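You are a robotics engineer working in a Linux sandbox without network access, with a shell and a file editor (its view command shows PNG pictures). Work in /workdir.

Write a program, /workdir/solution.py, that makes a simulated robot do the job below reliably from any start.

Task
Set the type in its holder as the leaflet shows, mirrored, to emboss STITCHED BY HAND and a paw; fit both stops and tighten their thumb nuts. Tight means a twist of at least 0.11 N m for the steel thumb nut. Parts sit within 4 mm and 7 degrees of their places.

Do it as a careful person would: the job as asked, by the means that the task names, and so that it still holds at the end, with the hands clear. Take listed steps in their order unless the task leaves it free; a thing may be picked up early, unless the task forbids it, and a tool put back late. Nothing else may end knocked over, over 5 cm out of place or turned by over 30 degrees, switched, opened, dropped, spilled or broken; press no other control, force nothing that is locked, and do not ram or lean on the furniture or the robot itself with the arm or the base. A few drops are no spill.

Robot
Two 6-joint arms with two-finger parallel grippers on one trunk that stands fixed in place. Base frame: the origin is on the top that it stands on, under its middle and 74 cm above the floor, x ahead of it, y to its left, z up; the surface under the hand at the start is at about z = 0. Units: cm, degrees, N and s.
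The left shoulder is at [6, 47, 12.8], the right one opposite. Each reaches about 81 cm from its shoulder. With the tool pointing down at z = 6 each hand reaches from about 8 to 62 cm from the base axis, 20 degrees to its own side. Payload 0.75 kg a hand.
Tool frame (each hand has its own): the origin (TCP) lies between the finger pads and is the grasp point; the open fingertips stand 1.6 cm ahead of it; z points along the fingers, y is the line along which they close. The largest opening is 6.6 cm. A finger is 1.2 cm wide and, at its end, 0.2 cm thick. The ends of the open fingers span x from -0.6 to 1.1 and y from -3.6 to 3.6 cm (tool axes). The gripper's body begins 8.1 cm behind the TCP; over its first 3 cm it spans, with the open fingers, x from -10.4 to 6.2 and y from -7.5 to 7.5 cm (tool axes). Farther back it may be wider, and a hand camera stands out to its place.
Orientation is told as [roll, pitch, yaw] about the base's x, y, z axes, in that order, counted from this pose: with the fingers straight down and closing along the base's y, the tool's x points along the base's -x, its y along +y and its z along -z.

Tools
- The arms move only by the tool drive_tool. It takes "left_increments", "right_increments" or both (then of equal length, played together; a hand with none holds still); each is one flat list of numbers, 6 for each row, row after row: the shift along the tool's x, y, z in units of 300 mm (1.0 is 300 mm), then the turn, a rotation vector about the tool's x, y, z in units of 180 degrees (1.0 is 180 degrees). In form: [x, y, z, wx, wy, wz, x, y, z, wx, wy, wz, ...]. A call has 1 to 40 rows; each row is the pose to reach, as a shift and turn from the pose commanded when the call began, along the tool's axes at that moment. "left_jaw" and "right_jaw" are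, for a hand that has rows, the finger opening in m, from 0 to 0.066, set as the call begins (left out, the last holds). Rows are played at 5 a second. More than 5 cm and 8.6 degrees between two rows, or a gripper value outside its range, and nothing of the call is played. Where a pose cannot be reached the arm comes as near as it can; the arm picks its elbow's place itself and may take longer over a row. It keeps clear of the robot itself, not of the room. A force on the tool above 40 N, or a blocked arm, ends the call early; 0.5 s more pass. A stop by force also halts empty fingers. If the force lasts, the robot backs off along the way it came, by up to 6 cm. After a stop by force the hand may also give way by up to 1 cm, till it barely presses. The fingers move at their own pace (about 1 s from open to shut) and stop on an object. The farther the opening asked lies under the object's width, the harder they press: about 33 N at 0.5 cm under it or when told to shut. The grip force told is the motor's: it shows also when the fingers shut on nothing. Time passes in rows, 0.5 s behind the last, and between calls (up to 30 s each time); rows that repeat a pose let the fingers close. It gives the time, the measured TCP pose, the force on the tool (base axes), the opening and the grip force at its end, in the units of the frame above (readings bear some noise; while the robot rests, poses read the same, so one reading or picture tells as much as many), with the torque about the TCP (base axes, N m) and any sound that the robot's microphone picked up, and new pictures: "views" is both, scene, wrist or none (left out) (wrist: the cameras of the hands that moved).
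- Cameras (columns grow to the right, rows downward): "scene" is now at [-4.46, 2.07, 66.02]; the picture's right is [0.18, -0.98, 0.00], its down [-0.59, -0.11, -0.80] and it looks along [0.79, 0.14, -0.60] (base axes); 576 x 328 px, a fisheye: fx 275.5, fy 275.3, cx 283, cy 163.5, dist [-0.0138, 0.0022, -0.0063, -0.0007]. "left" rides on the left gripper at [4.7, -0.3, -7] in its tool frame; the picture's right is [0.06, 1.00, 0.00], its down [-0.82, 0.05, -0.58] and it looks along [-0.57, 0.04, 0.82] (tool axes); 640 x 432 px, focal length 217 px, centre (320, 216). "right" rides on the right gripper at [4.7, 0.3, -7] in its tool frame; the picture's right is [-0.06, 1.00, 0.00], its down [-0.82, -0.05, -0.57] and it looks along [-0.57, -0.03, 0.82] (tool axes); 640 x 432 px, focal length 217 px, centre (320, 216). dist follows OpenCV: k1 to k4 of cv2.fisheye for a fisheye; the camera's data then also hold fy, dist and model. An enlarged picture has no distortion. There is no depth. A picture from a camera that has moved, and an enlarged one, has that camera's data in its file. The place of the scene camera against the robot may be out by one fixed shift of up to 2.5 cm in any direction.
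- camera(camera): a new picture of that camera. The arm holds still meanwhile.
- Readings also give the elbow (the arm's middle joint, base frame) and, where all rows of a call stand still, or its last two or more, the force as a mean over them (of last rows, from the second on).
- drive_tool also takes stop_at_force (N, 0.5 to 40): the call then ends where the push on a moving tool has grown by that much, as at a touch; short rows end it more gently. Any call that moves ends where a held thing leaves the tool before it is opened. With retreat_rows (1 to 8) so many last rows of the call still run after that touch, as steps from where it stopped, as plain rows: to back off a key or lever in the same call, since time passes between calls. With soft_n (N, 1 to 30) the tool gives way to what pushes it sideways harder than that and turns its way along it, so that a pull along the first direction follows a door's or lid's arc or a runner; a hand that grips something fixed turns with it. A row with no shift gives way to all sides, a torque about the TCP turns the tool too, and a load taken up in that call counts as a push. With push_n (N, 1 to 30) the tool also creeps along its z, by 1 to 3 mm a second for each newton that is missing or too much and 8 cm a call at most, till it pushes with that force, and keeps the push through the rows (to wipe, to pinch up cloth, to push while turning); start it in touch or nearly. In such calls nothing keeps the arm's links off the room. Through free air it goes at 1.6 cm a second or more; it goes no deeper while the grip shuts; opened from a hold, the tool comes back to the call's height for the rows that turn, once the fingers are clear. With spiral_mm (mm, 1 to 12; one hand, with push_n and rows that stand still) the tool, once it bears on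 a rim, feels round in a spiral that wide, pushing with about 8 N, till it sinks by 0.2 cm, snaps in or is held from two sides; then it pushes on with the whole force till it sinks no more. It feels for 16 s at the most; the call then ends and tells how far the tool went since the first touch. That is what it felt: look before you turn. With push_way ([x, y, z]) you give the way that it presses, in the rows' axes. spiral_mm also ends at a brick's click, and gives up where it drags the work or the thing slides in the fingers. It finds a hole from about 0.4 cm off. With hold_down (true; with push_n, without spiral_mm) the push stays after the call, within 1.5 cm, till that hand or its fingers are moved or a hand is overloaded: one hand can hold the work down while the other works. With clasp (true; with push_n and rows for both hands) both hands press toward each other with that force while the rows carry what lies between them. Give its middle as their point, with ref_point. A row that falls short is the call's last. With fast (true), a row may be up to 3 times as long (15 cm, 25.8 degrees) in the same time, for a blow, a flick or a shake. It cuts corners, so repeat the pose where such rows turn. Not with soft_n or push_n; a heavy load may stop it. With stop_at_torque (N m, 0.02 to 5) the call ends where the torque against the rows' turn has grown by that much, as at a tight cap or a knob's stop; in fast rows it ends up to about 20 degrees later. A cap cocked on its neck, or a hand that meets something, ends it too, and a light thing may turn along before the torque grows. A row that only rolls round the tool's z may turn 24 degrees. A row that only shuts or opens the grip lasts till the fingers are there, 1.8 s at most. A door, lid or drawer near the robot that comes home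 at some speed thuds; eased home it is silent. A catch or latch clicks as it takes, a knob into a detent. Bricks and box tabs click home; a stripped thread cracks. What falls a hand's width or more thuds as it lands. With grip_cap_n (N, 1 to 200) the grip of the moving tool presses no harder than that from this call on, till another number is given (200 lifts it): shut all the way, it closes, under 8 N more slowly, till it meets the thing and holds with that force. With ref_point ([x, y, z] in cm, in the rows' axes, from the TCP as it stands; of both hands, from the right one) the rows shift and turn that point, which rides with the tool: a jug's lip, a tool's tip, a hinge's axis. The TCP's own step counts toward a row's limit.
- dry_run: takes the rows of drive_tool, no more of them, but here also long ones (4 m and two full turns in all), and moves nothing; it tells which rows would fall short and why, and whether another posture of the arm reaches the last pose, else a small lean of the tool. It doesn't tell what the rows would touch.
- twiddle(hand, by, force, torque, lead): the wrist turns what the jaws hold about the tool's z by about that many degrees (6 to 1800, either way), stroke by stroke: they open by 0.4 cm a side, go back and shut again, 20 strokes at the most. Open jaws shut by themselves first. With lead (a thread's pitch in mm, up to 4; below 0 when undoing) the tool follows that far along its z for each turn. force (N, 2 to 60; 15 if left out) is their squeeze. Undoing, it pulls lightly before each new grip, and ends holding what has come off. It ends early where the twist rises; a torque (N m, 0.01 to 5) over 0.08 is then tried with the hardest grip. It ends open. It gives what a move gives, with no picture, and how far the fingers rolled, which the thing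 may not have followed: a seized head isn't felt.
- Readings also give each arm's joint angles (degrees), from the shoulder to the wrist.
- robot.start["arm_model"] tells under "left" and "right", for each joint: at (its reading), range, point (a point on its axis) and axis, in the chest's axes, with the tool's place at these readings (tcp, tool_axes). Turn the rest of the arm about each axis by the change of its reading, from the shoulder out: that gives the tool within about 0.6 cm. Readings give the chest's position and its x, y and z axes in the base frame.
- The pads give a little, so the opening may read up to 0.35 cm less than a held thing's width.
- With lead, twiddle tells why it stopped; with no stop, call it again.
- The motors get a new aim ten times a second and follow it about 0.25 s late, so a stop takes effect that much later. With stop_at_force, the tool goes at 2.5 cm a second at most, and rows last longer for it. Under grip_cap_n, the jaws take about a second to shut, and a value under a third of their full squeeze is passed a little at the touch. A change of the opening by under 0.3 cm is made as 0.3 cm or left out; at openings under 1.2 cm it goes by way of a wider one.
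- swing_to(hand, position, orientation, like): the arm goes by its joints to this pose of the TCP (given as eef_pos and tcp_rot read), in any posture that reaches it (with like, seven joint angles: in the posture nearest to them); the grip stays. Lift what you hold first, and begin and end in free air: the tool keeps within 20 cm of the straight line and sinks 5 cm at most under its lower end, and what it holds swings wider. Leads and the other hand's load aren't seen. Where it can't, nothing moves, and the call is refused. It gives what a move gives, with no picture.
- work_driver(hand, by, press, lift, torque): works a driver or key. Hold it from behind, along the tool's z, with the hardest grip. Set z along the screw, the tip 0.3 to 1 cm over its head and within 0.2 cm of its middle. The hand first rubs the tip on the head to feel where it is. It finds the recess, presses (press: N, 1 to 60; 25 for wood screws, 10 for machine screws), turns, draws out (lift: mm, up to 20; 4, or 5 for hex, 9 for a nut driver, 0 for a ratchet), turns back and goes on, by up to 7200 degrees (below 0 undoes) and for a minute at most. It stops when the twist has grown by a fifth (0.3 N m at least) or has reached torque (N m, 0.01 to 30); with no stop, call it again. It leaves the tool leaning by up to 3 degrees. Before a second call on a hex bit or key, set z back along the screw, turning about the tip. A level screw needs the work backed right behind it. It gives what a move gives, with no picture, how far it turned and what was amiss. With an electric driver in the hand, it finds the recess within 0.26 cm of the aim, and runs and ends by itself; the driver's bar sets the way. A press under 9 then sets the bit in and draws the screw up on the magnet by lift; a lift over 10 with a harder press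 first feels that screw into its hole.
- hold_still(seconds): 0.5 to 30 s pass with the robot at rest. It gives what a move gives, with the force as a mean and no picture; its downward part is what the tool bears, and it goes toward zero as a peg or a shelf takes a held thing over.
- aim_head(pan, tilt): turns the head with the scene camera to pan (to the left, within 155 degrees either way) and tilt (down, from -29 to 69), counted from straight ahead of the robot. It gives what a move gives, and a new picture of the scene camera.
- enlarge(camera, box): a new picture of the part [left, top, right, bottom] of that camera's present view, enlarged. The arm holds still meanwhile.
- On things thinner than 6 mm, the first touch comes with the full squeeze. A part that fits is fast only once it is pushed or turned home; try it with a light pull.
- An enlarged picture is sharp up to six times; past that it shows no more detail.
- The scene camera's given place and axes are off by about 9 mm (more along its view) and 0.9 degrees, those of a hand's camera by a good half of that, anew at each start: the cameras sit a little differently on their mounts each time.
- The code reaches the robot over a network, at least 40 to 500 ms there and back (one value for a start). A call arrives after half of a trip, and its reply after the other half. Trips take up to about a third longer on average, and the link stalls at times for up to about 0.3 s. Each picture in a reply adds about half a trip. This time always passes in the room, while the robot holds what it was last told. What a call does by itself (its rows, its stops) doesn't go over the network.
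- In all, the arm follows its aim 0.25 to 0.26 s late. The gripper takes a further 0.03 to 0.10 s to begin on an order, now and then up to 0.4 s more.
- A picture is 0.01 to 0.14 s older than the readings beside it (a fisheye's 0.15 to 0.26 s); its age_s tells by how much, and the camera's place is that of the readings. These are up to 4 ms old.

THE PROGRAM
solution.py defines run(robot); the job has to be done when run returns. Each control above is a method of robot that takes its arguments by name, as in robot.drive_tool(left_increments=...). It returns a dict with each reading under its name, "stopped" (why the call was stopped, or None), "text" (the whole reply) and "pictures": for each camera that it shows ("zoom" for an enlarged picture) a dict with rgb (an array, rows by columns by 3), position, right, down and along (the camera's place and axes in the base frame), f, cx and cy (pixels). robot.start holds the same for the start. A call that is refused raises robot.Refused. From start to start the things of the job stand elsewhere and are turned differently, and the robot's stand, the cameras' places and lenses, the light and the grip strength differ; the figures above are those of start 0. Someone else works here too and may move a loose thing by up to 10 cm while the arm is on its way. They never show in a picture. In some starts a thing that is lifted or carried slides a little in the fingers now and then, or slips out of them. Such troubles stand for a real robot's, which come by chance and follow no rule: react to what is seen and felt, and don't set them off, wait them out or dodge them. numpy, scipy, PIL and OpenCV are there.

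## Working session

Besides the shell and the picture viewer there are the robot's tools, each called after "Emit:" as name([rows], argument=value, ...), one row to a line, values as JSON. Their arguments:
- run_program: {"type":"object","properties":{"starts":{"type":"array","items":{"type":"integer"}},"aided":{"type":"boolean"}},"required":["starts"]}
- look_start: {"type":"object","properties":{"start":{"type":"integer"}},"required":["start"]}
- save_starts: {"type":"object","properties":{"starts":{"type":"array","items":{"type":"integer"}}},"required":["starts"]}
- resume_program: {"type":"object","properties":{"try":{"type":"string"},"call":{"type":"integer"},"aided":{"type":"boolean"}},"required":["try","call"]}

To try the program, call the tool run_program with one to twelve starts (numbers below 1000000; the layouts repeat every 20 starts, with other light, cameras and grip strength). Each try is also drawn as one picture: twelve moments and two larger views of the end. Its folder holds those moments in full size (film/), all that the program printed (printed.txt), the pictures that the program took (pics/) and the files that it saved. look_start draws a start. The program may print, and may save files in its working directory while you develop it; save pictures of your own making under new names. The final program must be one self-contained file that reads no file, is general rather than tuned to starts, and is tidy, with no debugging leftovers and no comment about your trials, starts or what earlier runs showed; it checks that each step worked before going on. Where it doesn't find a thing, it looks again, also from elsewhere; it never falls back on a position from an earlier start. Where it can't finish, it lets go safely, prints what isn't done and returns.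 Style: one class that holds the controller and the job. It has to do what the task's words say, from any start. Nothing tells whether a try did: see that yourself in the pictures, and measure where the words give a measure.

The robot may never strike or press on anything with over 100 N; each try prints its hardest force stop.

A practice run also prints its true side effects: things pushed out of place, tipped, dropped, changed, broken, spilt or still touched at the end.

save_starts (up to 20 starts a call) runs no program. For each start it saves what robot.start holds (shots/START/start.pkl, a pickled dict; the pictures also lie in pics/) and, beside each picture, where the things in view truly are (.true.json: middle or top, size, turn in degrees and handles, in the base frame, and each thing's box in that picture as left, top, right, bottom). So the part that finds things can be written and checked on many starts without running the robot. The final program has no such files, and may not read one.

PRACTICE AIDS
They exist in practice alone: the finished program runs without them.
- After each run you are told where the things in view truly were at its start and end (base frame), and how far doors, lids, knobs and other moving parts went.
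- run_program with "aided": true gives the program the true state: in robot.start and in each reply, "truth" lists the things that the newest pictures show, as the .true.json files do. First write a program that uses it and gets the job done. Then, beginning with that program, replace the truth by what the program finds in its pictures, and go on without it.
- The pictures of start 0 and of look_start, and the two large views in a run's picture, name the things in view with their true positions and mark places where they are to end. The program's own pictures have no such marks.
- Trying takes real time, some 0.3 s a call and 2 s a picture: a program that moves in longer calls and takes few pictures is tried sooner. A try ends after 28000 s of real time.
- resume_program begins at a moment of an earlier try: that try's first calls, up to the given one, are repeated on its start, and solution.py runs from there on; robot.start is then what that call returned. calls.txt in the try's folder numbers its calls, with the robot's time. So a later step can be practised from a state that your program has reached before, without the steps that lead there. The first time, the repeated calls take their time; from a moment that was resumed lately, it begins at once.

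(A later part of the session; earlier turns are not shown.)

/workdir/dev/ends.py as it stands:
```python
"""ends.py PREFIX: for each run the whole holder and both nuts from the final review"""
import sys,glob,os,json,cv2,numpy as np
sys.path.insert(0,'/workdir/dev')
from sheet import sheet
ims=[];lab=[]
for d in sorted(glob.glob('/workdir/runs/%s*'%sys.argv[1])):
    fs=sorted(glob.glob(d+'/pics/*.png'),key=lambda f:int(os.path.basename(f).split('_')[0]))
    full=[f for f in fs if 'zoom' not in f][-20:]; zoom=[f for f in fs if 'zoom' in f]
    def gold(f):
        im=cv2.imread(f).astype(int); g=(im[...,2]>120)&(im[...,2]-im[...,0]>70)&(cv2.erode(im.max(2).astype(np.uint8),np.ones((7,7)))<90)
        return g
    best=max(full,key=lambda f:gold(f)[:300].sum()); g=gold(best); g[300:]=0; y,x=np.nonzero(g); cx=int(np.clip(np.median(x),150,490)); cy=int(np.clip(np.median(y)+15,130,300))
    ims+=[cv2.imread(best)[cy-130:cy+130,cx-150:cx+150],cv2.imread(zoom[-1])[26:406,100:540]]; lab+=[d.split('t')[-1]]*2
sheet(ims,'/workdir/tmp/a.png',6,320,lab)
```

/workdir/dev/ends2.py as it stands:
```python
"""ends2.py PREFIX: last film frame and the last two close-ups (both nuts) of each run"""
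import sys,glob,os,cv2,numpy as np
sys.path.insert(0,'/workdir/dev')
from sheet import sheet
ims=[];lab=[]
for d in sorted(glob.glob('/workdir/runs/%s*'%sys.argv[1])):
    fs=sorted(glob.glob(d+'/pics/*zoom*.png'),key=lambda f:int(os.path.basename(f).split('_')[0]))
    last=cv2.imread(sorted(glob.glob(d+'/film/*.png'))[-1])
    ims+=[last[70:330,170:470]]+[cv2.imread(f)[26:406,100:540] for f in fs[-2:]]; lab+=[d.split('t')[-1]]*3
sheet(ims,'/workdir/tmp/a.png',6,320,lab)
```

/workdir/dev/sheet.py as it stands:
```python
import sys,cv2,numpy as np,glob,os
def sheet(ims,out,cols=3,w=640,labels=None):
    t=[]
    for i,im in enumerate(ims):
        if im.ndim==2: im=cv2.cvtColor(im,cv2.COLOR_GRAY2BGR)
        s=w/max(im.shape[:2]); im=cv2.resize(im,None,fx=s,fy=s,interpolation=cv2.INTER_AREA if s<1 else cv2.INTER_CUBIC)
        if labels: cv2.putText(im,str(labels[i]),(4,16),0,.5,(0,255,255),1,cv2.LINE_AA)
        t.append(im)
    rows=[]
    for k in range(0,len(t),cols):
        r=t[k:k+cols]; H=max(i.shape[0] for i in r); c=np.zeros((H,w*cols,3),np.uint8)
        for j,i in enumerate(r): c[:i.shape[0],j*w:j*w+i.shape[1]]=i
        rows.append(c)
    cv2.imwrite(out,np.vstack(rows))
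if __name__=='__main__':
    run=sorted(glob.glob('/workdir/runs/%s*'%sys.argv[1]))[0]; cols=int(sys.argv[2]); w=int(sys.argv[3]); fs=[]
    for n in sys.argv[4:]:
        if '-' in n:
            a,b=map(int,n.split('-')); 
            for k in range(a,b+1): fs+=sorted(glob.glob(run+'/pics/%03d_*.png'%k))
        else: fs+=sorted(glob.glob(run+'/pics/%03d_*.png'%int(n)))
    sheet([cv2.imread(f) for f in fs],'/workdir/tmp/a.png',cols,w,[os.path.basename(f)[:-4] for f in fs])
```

Emit:
run_program(starts=[1034,1035,1036,1037,1038,1039,1040,1042,1050,1058,1061,1068])

```text
start 1034: the program ran to its end; ended at 2317 s after 1559 calls; force stops 0; side effects: none; picture: runs/029_start1034/film.png
truly, at the start (base frame, cm): type holder middle [32.5, -2.0, 1.4], turned -90.0 degrees; letter s block middle [28.1, -38.7, 2.0], turned 54.0 degrees; letter t block middle [39.2, 36.1, 2.0], turned -174.0 degrees; letter i block middle [31.0, -28.9, 2.0], turned 145.0 degrees; letter t block middle [40.2, 9.0, 0.8], turned -88.0 degrees; letter c block middle [40.7, 21.6, 2.0], turned 151.0 degrees; letter h block middle [47.3, -26.0, 1.5], turned -128.0 degrees; letter e block middle [34.0, 37.5, 1.2], turned 86.0 degrees; letter d block middle [43.3, -39.6, 2.0], turned -164.0 degrees; letter b block middle [39.9, -13.4, 0.7], turned 3.0 degrees; letter y block middle [25.9, 25.8, 2.0], turned -127.0 degrees; space block middle [38.2, 28.9, 1.7], turned -112.0 degrees; letter h block middle [47.4, -34.9, 1.0], turned -98.0 degrees; letter a block middle [31.7, -21.8, 2.0], turned -1.0 degrees; letter n block middle [44.9, 13.0, 2.0], turned 86.0 degrees; letter d block middle [36.0, -25.4, 2.0], turned -115.0 degrees
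truly, at the end (base frame, cm): type holder middle [32.4, -2.0, 1.4], turned -90.0 degrees; letter s block middle [34.6, -9.5, 2.0], turned -90.0 degrees; letter t block middle [34.6, -8.0, 2.0], turned -90.0 degrees; letter i block middle [34.5, -6.7, 2.0], turned 90.0 degrees; letter t block middle [34.5, -5.5, 2.0], turned -90.0 degrees; letter c block middle [34.6, -3.9, 2.0], turned -90.0 degrees; letter h block middle [34.6, -2.3, 2.0], turned -90.0 degrees; letter e block middle [34.6, -0.8, 2.0], turned -90.0 degrees; letter d block middle [34.6, 0.7, 2.0], turned -90.0 degrees; letter b block middle [30.2, -9.5, 2.0], turned -90.0 degrees; letter y block middle [30.2, -8.1, 2.0], turned -90.0 degrees; space block middle [30.2, -6.9, 1.7], turned -90.0 degrees; letter h block middle [30.2, -5.7, 2.0], turned -90.0 degrees; letter a block middle [30.2, -4.1, 2.0], turned -90.0 degrees; letter n block middle [30.1, -2.5, 2.0], turned 90.0 degrees; letter d block middle [30.2, -0.9, 2.0], turned -90.0 degrees
Setback: a pose is out of reach
The type is set and both nuts are tight.
The nuts took 0.189 and 0.165 N m.

start 1035: the program ran to its end; ended at 1586 s after 1550 calls; force stops 1, the hardest at 40 N; side effects: none; picture: runs/029_start1035/film.png
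truly, at the start (base frame, cm): type holder middle [32.7, -4.2, 1.4], turned 176.0 degrees; letter s block middle [29.6, -38.6, 2.0], turned -93.0 degrees; letter t block middle [45.0, 29.2, 2.0], turned -167.0 degrees; letter i block middle [39.4, -42.6, 0.5], turned 89.0 degrees; letter t block middle [34.5, 12.6, 2.0], turned 29.0 degrees; letter c block middle [34.3, 33.9, 2.0], turned -20.0 degrees; letter h block middle [29.4, -30.1, 2.0], turned -28.0 degrees; letter e block middle [40.7, 19.9, 2.0], turned -145.0 degrees; letter d block middle [46.1, -16.1, 0.8], turned 92.0 degrees; letter b block middle [40.6, -34.3, 2.0], turned 11.0 degrees; letter y block middle [34.7, 22.8, 2.0], turned -138.0 degrees; space block middle [44.4, 17.7, 1.7], turned 149.0 degrees; letter h block middle [43.4, -42.2, 0.8], turned 175.0 degrees; letter a block middle [30.3, -21.2, 2.0], turned 46.0 degrees; letter n block middle [43.1, 36.5, 2.0], turned 2.0 degrees; letter d block middle [36.2, -34.9, 2.0], turned 96.0 degrees
truly, at the end (base frame, cm): type holder middle [32.3, -4.9, 1.4], turned 172.0 degrees; letter s block middle [24.7, -6.1, 2.0], turned 173.0 degrees; letter t block middle [26.1, -6.3, 2.0], turned 173.0 degrees; letter i block middle [27.4, -6.5, 2.0], turned -7.0 degrees; letter t block middle [28.6, -6.7, 2.0], turned 173.0 degrees; letter c block middle [30.2, -6.9, 2.0], turned 173.0 degrees; letter h block middle [31.7, -7.1, 2.0], turned 173.0 degrees; letter e block middle [33.2, -7.3, 2.0], turned 172.0 degrees; letter d block middle [33.8, -2.9, 2.0], turned 172.0 degrees; letter b block middle [25.2, -1.8, 2.0], turned 172.0 degrees; letter y block middle [26.7, -2.0, 2.0], turned 172.0 degrees; space block middle [27.8, -2.1, 1.7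], turned -8.0 degrees; letter h block middle [29.0, -2.2, 2.0], turned 172.0 degrees; letter a block middle [30.6, -2.5, 2.0], turned 172.0 degrees; letter n block middle [32.2, -2.7, 2.0], turned -8.0 degrees; letter d block middle [34.8, -7.5, 2.0], turned 172.0 degrees
Setback: stopped in row 4 (right hand): the force on the tool passed its limit at 40 N (the readings are from after the stop); the commanded pose is now the measured one
The type is set and both nuts are tight.
The nuts took 0.204 and 0.197 N m.

start 1036: the program ran to its end; ended at 1529 s after 1448 calls; force stops 0; side effects: none; picture: runs/029_start1036/film.png
truly, at the start (base frame, cm): type holder middle [35.0, -5.2, 1.4], turned 167.0 degrees; letter s block middle [26.2, -24.8, 2.0], turned 169.0 degrees; letter t block middle [47.0, 10.8, 0.8], turned 86.0 degrees; letter i block middle [32.9, -32.6, 2.0], turned 94.0 degrees; letter t block middle [30.2, 17.9, 2.0], turned -111.0 degrees; letter c block middle [45.3, 20.0, 2.0], turned 67.0 degrees; letter h block middle [26.9, -43.9, 1.0], turned 2.0 degrees; letter e block middle [31.7, 13.6, 2.0], turned 4.0 degrees; letter d block middle [44.2, -26.2, 2.0], turned -167.0 degrees; letter b block middle [30.7, -39.0, 2.0], turned -81.0 degrees; letter y block middle [31.8, 29.9, 2.0], turned 16.0 degrees; space block middle [41.6, 37.3, 0.9], turned -94.0 degrees; letter h block middle [35.9, -39.3, 2.0], turned -56.0 degrees; letter a block middle [41.7, -39.3, 2.0], turned 60.0 degrees; letter n block middle [36.1, 30.0, 2.0], turned 43.0 degrees; letter d block middle [40.2, -25.8, 2.0], turned 24.0 degrees
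truly, at the end (base frame, cm): type holder middle [34.2, -6.5, 1.4], turned 160.0 degrees; letter s block middle [26.4, -6.1, 2.0], turned 160.0 degrees; letter t block middle [30.2, -7.4, 2.0], turned 160.0 degrees; letter i block middle [29.0, -7.0, 2.0], turned 160.0 degrees; letter t block middle [27.8, -6.6, 2.0], turned 160.0 degrees; letter c block middle [31.7, -7.9, 2.0], turned 160.0 degrees; letter h block middle [31.5, -3.2, 2.0], turned 160.0 degrees; letter e block middle [34.6, -9.0, 2.0], turned 160.0 degrees; letter d block middle [36.0, -9.5, 2.0], turned 160.0 degrees; letter b block middle [27.9, -1.9, 2.0], turned 160.0 degrees; letter y block middle [29.3, -2.4, 2.0], turned 160.0 degrees; space block middle [30.3, -2.8, 1.7], turned -20.0 degrees; letter h block middle [33.1, -8.5, 2.0], turned 160.0 degrees; letter a block middle [33.0, -3.8, 2.0], turned 160.0 degrees; letter n block middle [34.5, -4.3, 2.0], turned -20.0 degrees; letter d block middle [36.0, -4.8, 2.0], turned 160.0 degrees
Setback: the B is not where it was
The type is set and both nuts are tight.
The nuts took 0.190 and 0.191 N m.

start 1037: the program ran to its end; ended at 1610 s after 1569 calls; force stops 0; side effects: none; picture: runs/029_start1037/film.png
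truly, at the start (base frame, cm): type holder middle [35.3, -3.7, 1.4], turned 35.0 degrees; letter s block middle [41.8, -36.0, 2.0], turned -12.0 degrees; letter t block middle [26.6, 28.3, 2.0], turned 59.0 degrees; letter i block middle [30.2, -24.5, 2.0], turned -110.0 degrees; letter t block middle [30.0, 36.5, 2.0], turned 34.0 degrees; letter c block middle [33.4, 39.8, 1.0], turned -179.0 degrees; letter h block middle [28.7, -18.5, 2.0], turned 177.0 degrees; letter e block middle [30.9, 22.1, 2.0], turned -120.0 degrees; letter d block middle [41.3, -40.2, 2.0], turned 121.0 degrees; letter b block middle [45.8, -34.0, 2.0], turned -102.0 degrees; letter y block middle [45.9, 22.2, 2.0], turned -67.0 degrees; space block middle [40.2, 26.1, 1.7], turned -85.0 degrees; letter h block middle [31.2, -43.7, 1.0], turned 169.0 degrees; letter a block middle [32.3, -28.1, 2.0], turned 8.0 degrees; letter n block middle [34.2, 10.2, 0.8], turned 161.0 degrees; letter d block middle [42.3, -21.6, 2.0], turned -148.0 degrees
truly, at the end (base frame, cm): type holder middle [34.5, -4.5, 1.4], turned 31.0 degrees; letter s block middle [39.7, 1.3, 2.0], turned 31.0 degrees; letter t block middle [38.4, 0.5, 2.0], turned 31.0 degrees; letter i block middle [37.3, -0.1, 2.0], turned 31.0 degrees; letter t block middle [36.3, -0.8, 2.0], turned 31.0 degrees; letter c block middle [34.9, -1.6, 2.0], turned 31.0 degrees; letter h block middle [33.6, -2.4, 2.0], turned 31.0 degrees; letter e block middle [32.3, -3.2, 2.0], turned 31.0 degrees; letter d block middle [31.0, -4.0, 2.0], turned 31.0 degrees; letter b block middle [42.0, -2.4, 2.0], turned 31.0 degrees; letter y block middle [40.8, -3.2, 2.0], turned 31.0 degrees; space block middle [39.8, -3.8, 1.7], turned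 31.0 degrees; letter h block middle [38.8, -4.4, 2.0], turned 31.0 degrees; letter a block middle [37.4, -5.3, 2.0], turned 31.0 degrees; letter n block middle [36.1, -6.1, 2.0], turned -149.0 degrees; letter d block middle [34.7, -6.9, 2.0], turned 31.0 degrees
Setback: stopped in row 6 (left hand): the held thing left the tool; the commanded pose is now the measured one
Setback: stopped in row 11 (right hand): the held thing left the tool; the commanded pose is now the measured one
The type is set and both nuts are tight.
The nuts took 0.188 and 0.199 N m.

start 1038: the program ran to its end; ended at 1690 s after 1510 calls; force stops 0; side effects: none; picture: runs/029_start1038/film.png
truly, at the start (base frame, cm): type holder middle [37.0, -0.7, 1.4], turned 176.0 degrees; letter s block middle [26.3, -27.6, 2.0], turned -96.0 degrees; letter t block middle [42.4, 12.3, 2.0], turned -177.0 degrees; letter i block middle [46.0, -28.5, 0.5], turned 35.0 degrees; letter t block middle [28.3, 12.7, 2.0], turned 75.0 degrees; letter c block middle [38.0, 13.4, 2.0], turned 123.0 degrees; letter h block middle [42.4, -24.7, 2.0], turned 126.0 degrees; letter e block middle [35.8, 38.5, 0.7], turned -5.0 degrees; letter d block middle [26.9, -31.4, 2.0], turned 149.0 degrees; letter b block middle [42.3, -37.3, 2.0], turned -178.0 degrees; letter y block middle [48.6, 29.9, 0.8], turned 173.0 degrees; space block middle [45.3, 39.0, 0.4], turned 25.0 degrees; letter h block middle [44.4, -17.8, 2.0], turned 32.0 degrees; letter a block middle [30.6, -23.1, 2.0], turned -43.0 degrees; letter n block middle [31.1, 20.7, 2.0], turned 133.0 degrees; letter d block middle [37.0, -29.4, 2.0], turned -81.0 degrees
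truly, at the end (base frame, cm): type holder middle [33.7, 0.4, 1.4], turned 180.0 degrees; letter s block middle [26.2, -1.8, 2.0], turned 180.0 degrees; letter t block middle [27.7, -1.8, 2.0], turned 180.0 degrees; letter i block middle [29.0, -1.8, 2.0], turned 0.0 degrees; letter t block middle [30.2, -1.8, 2.0], turned 180.0 degrees; letter c block middle [31.8, -1.9, 2.0], turned 180.0 degrees; letter h block middle [30.0, 2.6, 2.0], turned 180.0 degrees; letter e block middle [34.9, -1.9, 2.0], turned 180.0 degrees; letter d block middle [36.4, -1.8, 2.0], turned 180.0 degrees; letter b block middle [26.2, 2.6, 2.0], turned 180.0 degrees; letter h block middle [33.4, -1.8, 2.0], turned 180.0 degrees; letter n block middle [33.2, 2.6, 2.0], turned 180.0 degrees; letter d block middle [34.8, 2.5, 2.0], turned 180.0 degrees; paw block middle [36.4, 2.6, 2.0], turned 180.0 degrees; blue line stop middle [39.6, 2.6, 1.3], turned 179.0 degrees; blue line stop middle [39.7, -1.9, 1.3], turned 179.0 degrees
Setback: stopped in row 4 (left hand): the held thing left the tool; the commanded pose is now the measured one
The type is set and both nuts are tight.
The nuts took 0.168 and 0.157 N m.

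start 1039: the program ran to its end; ended at 1438 s after 1266 calls; force stops 0; side effects: none; picture: runs/029_start1039/film.png
truly, at the start (base frame, cm): type holder middle [29.4, 0.4, 1.4], turned 10.0 degrees; letter s block middle [31.1, -16.3, 2.0], turned 139.0 degrees; letter t block middle [44.9, 33.0, 2.0], turned 53.0 degrees; letter i block middle [44.7, -30.9, 2.0], turned 89.0 degrees; letter t block middle [45.3, 39.7, 1.0], turned -2.0 degrees; letter c block middle [45.5, 17.0, 2.0], turned 100.0 degrees; letter h block middle [44.5, -36.8, 2.0], turned -120.0 degrees; letter e block middle [35.1, 35.5, 2.0], turned -91.0 degrees; letter d block middle [37.4, -21.7, 2.0], turned 100.0 degrees; letter b block middle [32.2, -21.8, 2.0], turned -112.0 degrees; letter y block middle [33.6, 16.5, 2.0], turned 6.0 degrees; space block middle [45.9, 28.0, 1.7], turned -62.0 degrees; letter h block middle [42.3, -27.8, 2.0], turned -177.0 degrees; letter a block middle [30.3, -37.7, 2.0], turned 67.0 degrees; letter n block middle [29.3, 19.3, 2.0], turned -163.0 degrees; letter d block middle [31.0, -30.6, 2.0], turned 57.0 degrees
truly, at the end (base frame, cm): type holder middle [29.2, 0.3, 1.4], turned 10.0 degrees; letter s block middle [36.2, 3.6, 2.0], turned 10.0 degrees; letter t block middle [34.7, 3.4, 2.0], turned 10.0 degrees; letter i block middle [33.4, 3.3, 2.0], turned -170.0 degrees; letter t block middle [32.2, 3.0, 2.0], turned 10.0 degrees; letter c block middle [30.7, 2.8, 2.0], turned 10.0 degrees; letter h block middle [33.2, -1.3, 2.0], turned 9.0 degrees; letter e block middle [27.6, 2.3, 2.0], turned 10.0 degrees; letter d block middle [26.1, 2.0, 2.0], turned 10.0 degrees; letter b block middle [36.9,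 -0.7, 2.0], turned 9.0 degrees; letter y block middle [35.5, -0.9, 2.0], turned 9.0 degrees; space block middle [34.4, -1.1, 1.7], turned -171.0 degrees; letter h block middle [29.1, 2.5, 2.0], turned 10.0 degrees; letter a block middle [31.6, -1.5, 2.0], turned 10.0 degrees; letter n block middle [30.0, -1.8, 2.0], turned -170.0 degrees; letter d block middle [28.5, -2.1, 2.0], turned 10.0 degrees
The type is set and both nuts are tight.
The nuts took 0.171 and 0.178 N m.

start 1040: the program ran to its end; ended at 1500 s after 1349 calls; force stops 0; side effects: none; picture: runs/029_start1040/film.png
truly, at the start (base frame, cm): type holder middle [29.8, -0.7, 1.4], turned 101.0 degrees; letter s block middle [34.5, -14.0, 0.8], turned 178.0 degrees; letter t block middle [39.0, 25.1, 2.0], turned 68.0 degrees; letter i block middle [28.7, -15.3, 1.2], turned 133.0 degrees; letter t block middle [38.8, 13.9, 2.0], turned 48.0 degrees; letter c block middle [44.7, 26.2, 2.0], turned 18.0 degrees; letter h block middle [42.8, -44.1, 0.8], turned 165.0 degrees; letter e block middle [30.1, 26.6, 2.0], turned -56.0 degrees; letter d block middle [46.7, -31.2, 1.0], turned -76.0 degrees; letter b block middle [29.9, -31.6, 2.0], turned 157.0 degrees; letter y block middle [29.7, 32.1, 2.0], turned -15.0 degrees; letter h block middle [36.2, -33.0, 2.0], turned 8.0 degrees; letter a block middle [42.9, -37.0, 2.0], turned 82.0 degrees; letter n block middle [27.9, 18.6, 2.0], turned -162.0 degrees; letter d block middle [47.0, -26.6, 1.0], turned 99.0 degrees; paw block middle [45.1, 14.6, 2.0], turned 129.0 degrees
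truly, at the end (base frame, cm): type holder middle [29.5, -1.0, 1.4], turned 99.0 degrees; letter s block middle [26.2, 6.0, 2.0], turned 99.0 degrees; letter t block middle [26.4, 4.5, 2.0], turned 99.0 degrees; letter i block middle [26.7, 3.3, 2.0], turned 99.0 degrees; letter t block middle [26.8, 2.0, 2.0], turned 99.0 degrees; letter c block middle [27.1, 0.5, 2.0], turned 99.0 degrees; letter h block middle [31.1, 3.0, 2.0], turned 99.0 degrees; letter e block middle [27.5, -2.6, 2.0], turned 99.0 degrees; letter d block middle [27.8, -4.0, 2.0], turned 99.0 degrees; letter b block middle [30.5, 6.7, 2.0], turned 99.0 degrees; letter y block middle [30.8, 5.3, 2.0], turned 99.0 degrees; space block middle [31.0, 4.1, 1.7], turned -81.0 degrees; letter h block middle [27.3, -1.1, 2.0], turned 99.0 degrees; letter a block middle [31.4, 1.4, 2.0], turned 99.0 degrees; letter n block middle [31.6, -0.2, 2.0], turned -81.0 degrees; letter d block middle [31.9, -1.8, 2.0], turned 99.0 degrees
The type is set and both nuts are tight.
The nuts took 0.183 and 0.154 N m.

start 1042: the program ran to its end; ended at 2174 s after 1448 calls; force stops 0; side effects: none; picture: runs/029_start1042/film.png
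truly, at the start (base frame, cm): type holder middle [31.1, 3.1, 1.4], turned 9.0 degrees; letter s block middle [47.0, -20.5, 1.0], turned 77.0 degrees; letter t block middle [48.5, 21.8, 1.0], turned 109.0 degrees; letter i block middle [33.8, -40.8, 2.0], turned -102.0 degrees; letter t block middle [39.2, 25.9, 2.0], turned 42.0 degrees; letter c block middle [30.7, 32.0, 2.0], turned -28.0 degrees; letter h block middle [31.2, -18.0, 2.0], turned 127.0 degrees; letter e block middle [30.6, 15.1, 2.0], turned 98.0 degrees; letter d block middle [43.9, -39.9, 2.0], turned -77.0 degrees; letter b block middle [40.2, -29.2, 2.0], turned -85.0 degrees; letter y block middle [44.5, 27.0, 2.0], turned -55.0 degrees; space block middle [27.2, 25.4, 1.7], turned -93.0 degrees; letter h block middle [44.4, -24.8, 2.0], turned 26.0 degrees; letter a block middle [30.1, -27.1, 2.0], turned 68.0 degrees; letter n block middle [45.0, 11.3, 2.0], turned 98.0 degrees; letter d block middle [36.1, -22.9, 2.0], turned 80.0 degrees
truly, at the end (base frame, cm): type holder middle [30.9, 3.7, 1.4], turned 5.0 degrees; letter s block middle [38.2, 6.5, 2.0], turned 5.0 degrees; letter t block middle [34.2, 6.1, 2.0], turned 5.0 degrees; letter i block middle [35.4, 6.2, 2.0], turned -175.0 degrees; letter t block middle [36.7, 6.3, 2.0], turned 5.0 degrees; letter c block middle [32.7, 6.0, 2.0], turned 5.0 degrees; letter h block middle [31.1, 5.9, 2.0], turned 5.0 degrees; letter e block middle [29.6, 5.8, 2.0], turned 5.0 degrees; letter d block middle [30.0, 1.4, 2.0], turned 5.0 degrees; letter b block middle [38.6, 2.1, 2.0], turned 5.0 degrees; letter y block middle [37.2, 2.0, 2.0], turned 5.0 degrees; space block middle [36.0, 1.9, 1.7], turned -175.0 degrees; letter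 h block middle [34.8, 1.8, 2.0], turned 5.0 degrees; letter a block middle [33.2, 1.6, 2.0], turned 5.0 degrees; letter n block middle [31.6, 1.5, 2.0], turned 5.0 degrees; letter d block middle [28.1, 5.7, 2.0], turned 5.0 degrees
Setback: the T is not where it was
Setback: stopped in row 3 (right hand): the held thing left the tool; the commanded pose is now the measured one
The type is set and both nuts are tight.
The nuts took 0.193 and 0.210 N m.

start 1050: the program ran to its end; ended at 1656 s after 1561 calls; force stops 0; side effects: none; picture: runs/029_start1050/film.png
truly, at the start (base frame, cm): type holder middle [37.5, 3.4, 1.4], turned 176.0 degrees; letter s block middle [47.2, -43.3, 0.8], turned 27.0 degrees; letter t block middle [36.0, 25.2, 2.0], turned -163.0 degrees; letter i block middle [27.2, -23.4, 2.0], turned -163.0 degrees; letter t block middle [37.2, 36.1, 2.0], turned -112.0 degrees; letter c block middle [31.6, 16.2, 2.0], turned -70.0 degrees; letter h block middle [31.2, -40.5, 2.0], turned -106.0 degrees; letter e block middle [42.2, 39.2, 0.7], turned 99.0 degrees; letter d block middle [26.9, -17.6, 2.0], turned 66.0 degrees; letter b block middle [38.7, -30.1, 2.0], turned -50.0 degrees; letter y block middle [32.7, 32.7, 2.0], turned 45.0 degrees; space block middle [26.6, 36.5, 1.7], turned 175.0 degrees; letter h block middle [30.8, -34.0, 2.0], turned -10.0 degrees; letter a block middle [36.9, -38.2, 2.0], turned -9.0 degrees; letter n block middle [48.7, 22.2, 1.0], turned 88.0 degrees; letter d block middle [44.2, -31.9, 2.0], turned -11.0 degrees
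truly, at the end (base frame, cm): type holder middle [35.8, 5.8, 1.4], turned -171.0 degrees; letter s block middle [28.8, 2.4, 2.0], turned -171.0 degrees; letter t block middle [30.3, 2.6, 2.0], turned -171.0 degrees; letter t block middle [32.7, 3.1, 2.0], turned -171.0 degrees; letter c block middle [34.2, 3.4, 2.0], turned -171.0 degrees; letter h block middle [35.8, 3.5, 2.0], turned -171.0 degrees; letter e block middle [37.3, 3.8, 2.0], turned -171.0 degrees; letter d block middle [38.8, 4.0, 2.0], turned -171.0 degrees; letter b block middle [28.0, 6.8, 2.0], turned -171.0 degrees; letter y block middle [29.4, 7.0, 2.0], turned -171.0 degrees; space block middle [30.6, 7.2, 1.7], turned -171.0 degrees; letter h block middle [31.7, 7.4, 2.0], turned -171.0 degrees; letter a block middle [33.3, 7.7, 2.0], turned -171.0 degrees; letter n block middle [34.9, 7.9, 2.0], turned -171.0 degrees; letter d block middle [36.5, 8.2, 2.0], turned -171.0 degrees; paw block middle [38.1, 8.4, 2.0], turned -171.0 degrees
Setback: stopped in row 1 (right hand): the held thing left the tool; the commanded pose is now the measured one
Setback: stopped in row 7 (right hand): the held thing left the tool; the commanded pose is now the measured one
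The type is set and both nuts are tight.
The nuts took 0.185 and 0.189 N m.

start 1058: the program ran to its end; ended at 1650 s after 1477 calls; force stops 0; side effects: none; picture: runs/029_start1058/film.png
truly, at the start (base frame, cm): type holder middle [37.0, -0.7, 1.4], turned 176.0 degrees; letter s block middle [26.3, -27.6, 2.0], turned -96.0 degrees; letter t block middle [42.4, 12.3, 2.0], turned -177.0 degrees; letter i block middle [46.0, -28.5, 0.5], turned 35.0 degrees; letter t block middle [28.3, 12.7, 2.0], turned 75.0 degrees; letter c block middle [38.0, 13.4, 2.0], turned 123.0 degrees; letter h block middle [42.4, -24.7, 2.0], turned 126.0 degrees; letter e block middle [35.8, 38.5, 0.7], turned -5.0 degrees; letter d block middle [26.9, -31.4, 2.0], turned 149.0 degrees; letter b block middle [42.3, -37.3, 2.0], turned -178.0 degrees; letter y block middle [48.6, 29.9, 0.8], turned 173.0 degrees; space block middle [45.3, 39.0, 0.4], turned 25.0 degrees; letter h block middle [44.4, -17.8, 2.0], turned 32.0 degrees; letter a block middle [30.6, -23.1, 2.0], turned -43.0 degrees; letter n block middle [31.1, 20.7, 2.0], turned 133.0 degrees; letter d block middle [37.0, -29.4, 2.0], turned -81.0 degrees
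truly, at the end (base frame, cm): type holder middle [33.4, -0.4, 1.4], turned -178.0 degrees; letter s block middle [26.1, -2.9, 2.0], turned -178.0 degrees; letter t block middle [27.6, -2.8, 2.0], turned -178.0 degrees; letter i block middle [28.8, -2.8, 2.0], turned 2.0 degrees; letter t block middle [30.1, -2.7, 2.0], turned -178.0 degrees; letter c block middle [31.6, -2.6, 2.0], turned -178.0 degrees; letter h block middle [33.2, -2.6, 2.0], turned -178.0 degrees; letter e block middle [34.7, -2.6, 2.0], turned -178.0 degrees; letter d block middle [36.2, -2.5, 2.0], turned -178.0 degrees; letter b block middle [25.8, 1.5, 2.0], turned -178.0 degrees; letter h block middle [29.6, 1.7, 2.0], turned -178.0 degrees; letter a block middle [31.2, 1.7, 2.0], turned -178.0 degrees; letter n block middle [32.8, 1.8, 2.0], turned -178.0 degrees; letter d block middle [34.4, 1.9, 2.0], turned -178.0 degrees; paw block middle [36.0, 1.9, 2.0], turned -178.0 degrees; blue line stop middle [39.4, 2.1, 1.3], turned -177.0 degrees
The type is set and both nuts are tight.
The nuts took 0.217 and 0.195 N m.

start 1061: the program ran to its end; ended at 1865 s after 1696 calls; force stops 0; side effects: none; picture: runs/029_start1061/film.png
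truly, at the start (base frame, cm): type holder middle [34.5, 7.9, 1.4], turned -177.0 degrees; letter s block middle [42.8, -25.6, 2.0], turned -51.0 degrees; letter t block middle [30.2, 35.2, 2.0], turned -87.0 degrees; letter i block middle [42.9, -17.3, 2.0], turned 84.0 degrees; letter t block middle [31.5, 44.0, 0.8], turned -17.0 degrees; letter c block middle [36.2, 36.7, 2.0], turned -153.0 degrees; letter h block middle [47.3, -38.5, 0.8], turned 7.0 degrees; letter e block middle [27.7, 29.8, 2.0], turned 107.0 degrees; letter d block middle [29.2, -36.9, 2.0], turned -6.0 degrees; letter b block middle [31.4, -9.5, 0.7], turned -166.0 degrees; letter y block middle [34.2, 18.0, 2.0], turned 146.0 degrees; space block middle [47.5, 35.5, 0.4], turned -130.0 degrees; letter h block middle [32.6, -31.7, 2.0], turned 62.0 degrees; letter a block middle [30.1, -19.4, 2.0], turned -165.0 degrees; letter n block middle [27.1, 17.7, 2.0], turned 124.0 degrees; letter d block middle [26.0, -15.2, 2.0], turned -16.0 degrees
truly, at the end (base frame, cm): type holder middle [34.1, 8.6, 1.4], turned -173.0 degrees; letter s block middle [27.0, 5.5, 2.0], turned -173.0 degrees; letter h block middle [30.2, 10.3, 2.0], turned -173.0 degrees; letter e block middle [35.6, 6.5, 2.0], turned -173.0 degrees; letter d block middle [37.1, 6.7, 2.0], turned -173.0 degrees; letter b block middle [26.4, 9.8, 2.0], turned -173.0 degrees; letter n block middle [33.3, 10.7, 2.0], turned -173.0 degrees; letter d block middle [34.9, 10.9, 2.0], turned -173.0 degrees; paw block middle [36.5, 11.0, 2.0], turned -173.0 degrees; blue line stop middle [40.4, 7.0, 1.3], turned -173.0 degrees; blue line stop middle [39.7, 11.5, 1.3], turned -173.0 degrees; steel thumb nut middle [41.5,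 7.2, 2.3], turned 57.0 degrees; steel thumb nut middle [41.0, 11.6, 2.3], turned 175.0 degrees; first type board middle [31.6, 29.4, 0.4], turned -89.0 degrees; second type board middle [32.8, -24.3, 0.4], turned -88.0 degrees
Setback: the fingers did not close on the space
Setback: the fingers did not close on the space
Setback: the fingers did not close on the space
The type is set and both nuts are tight.
The nuts took 0.191 and 0.186 N m.

start 1068: the program ran to its end; ended at 2503 s after 2116 calls; force stops 0; side effects: none; picture: runs/029_start1068/film.png
truly, at the start (base frame, cm): type holder middle [34.8, 5.6, 1.4], turned -4.0 degrees; letter s block middle [40.4, -32.4, 2.0], turned 12.0 degrees; letter t block middle [41.2, 30.9, 2.0], turned -176.0 degrees; letter i block middle [33.4, -13.2, 0.5], turned -97.0 degrees; letter t block middle [40.4, 37.7, 2.0], turned 150.0 degrees; letter c block middle [34.5, 26.8, 2.0], turned -79.0 degrees; letter h block middle [28.3, -38.8, 2.0], turned 180.0 degrees; letter e block middle [26.1, 16.9, 2.0], turned -29.0 degrees; letter d block middle [36.8, -34.7, 2.0], turned -40.0 degrees; letter b block middle [29.5, -14.6, 0.7], turned 70.0 degrees; letter y block middle [38.9, 25.1, 2.0], turned 71.0 degrees; space block middle [29.6, 19.7, 1.7], turned 145.0 degrees; letter h block middle [49.0, -29.7, 1.0], turned -75.0 degrees; letter a block middle [43.7, -39.3, 2.0], turned -89.0 degrees; letter n block middle [29.9, 23.4, 2.0], turned -77.0 degrees; letter d block middle [39.7, -21.9, 2.0], turned -169.0 degrees
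truly, at the end (base frame, cm): type holder middle [34.7, 5.9, 1.4], turned -6.0 degrees; letter s block middle [42.3, 7.3, 2.0], turned -6.0 degrees; letter t block middle [38.3, 7.8, 2.0], turned -6.0 degrees; letter i block middle [39.6, 7.6, 2.0], turned -6.0 degrees; letter t block middle [40.8, 7.4, 2.0], turned -6.0 degrees; letter c block middle [36.8, 7.9, 2.0], turned -6.0 degrees; letter h block middle [35.2, 8.0, 2.0], turned -6.0 degrees; letter e block middle [33.7, 8.2, 2.0], turned -6.0 degrees; letter d block middle [32.2, 8.4, 2.0], turned -6.0 degrees; letter b block middle [41.9, 2.9, 2.0], turned -6.0 degrees; letter y block middle [40.4, 3.1, 2.0], turned -6.0 degrees; space block middle [39.3, 3.2, 1.7], turned -6.0 degrees; letter h block middle [38.1, 3.3, 2.0], turned -6.0 degrees; letter a block middle [36.5, 3.5, 2.0], turned -6.0 degrees; letter n block middle [34.9, 3.6, 2.0], turned 174.0 degrees; letter d block middle [33.3, 3.8, 2.0], turned -6.0 degrees
Setback: stopped in row 4 (right hand): the held thing left the tool; the commanded pose is now the measured one
Setback: stopped in row 3 (right hand): the held thing left the tool; the commanded pose is now the measured one
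Setback: stopped in row 8 (right hand): the held thing left the tool; the commanded pose is now the measured one
Setback: stopped in row 1 (left hand): the held thing left the tool; the commanded pose is now the measured one
Setback: the nut does not catch on its stud
The type is set and both nuts are tight.
The nuts took 0.155 and 0.168 N m.
```

```bash
cd /workdir && cmp solution.py tmp/solution_028.py && echo same
python dev/ends.py 029_ && cp tmp/a.png tmp/b.png && python dev/ends2.py 029_; grep -c "left the tool" runs/02[89]_*/printed.txt | awk -F: '{s+=$2; n+=($2>0)} END{print s" drops in "n" tries"}'; for s in 1035 1061 1034; do echo $s; grep swing runs/029_start$s/calls.txt | tr '\n' ';'; echo; done
```

```text
same
23 drops in 11 tries
1035
1 1.9 s swing_to;2 3.4 s swing_to;1232 1320.1 s swing_to;1503 1567.1 s swing_to;
1061
1 1.9 s swing_to;2 3.4 s swing_to;648 787.8 s swing_to;691 840.7 s swing_to;734 888.0 s swing_to;1647 1843.3 s swing_to;
1034
1 2.5 s swing_to;2 4.5 s swing_to;975 1515.0 s swing_to;1507 2252.2 s swing_to;
```

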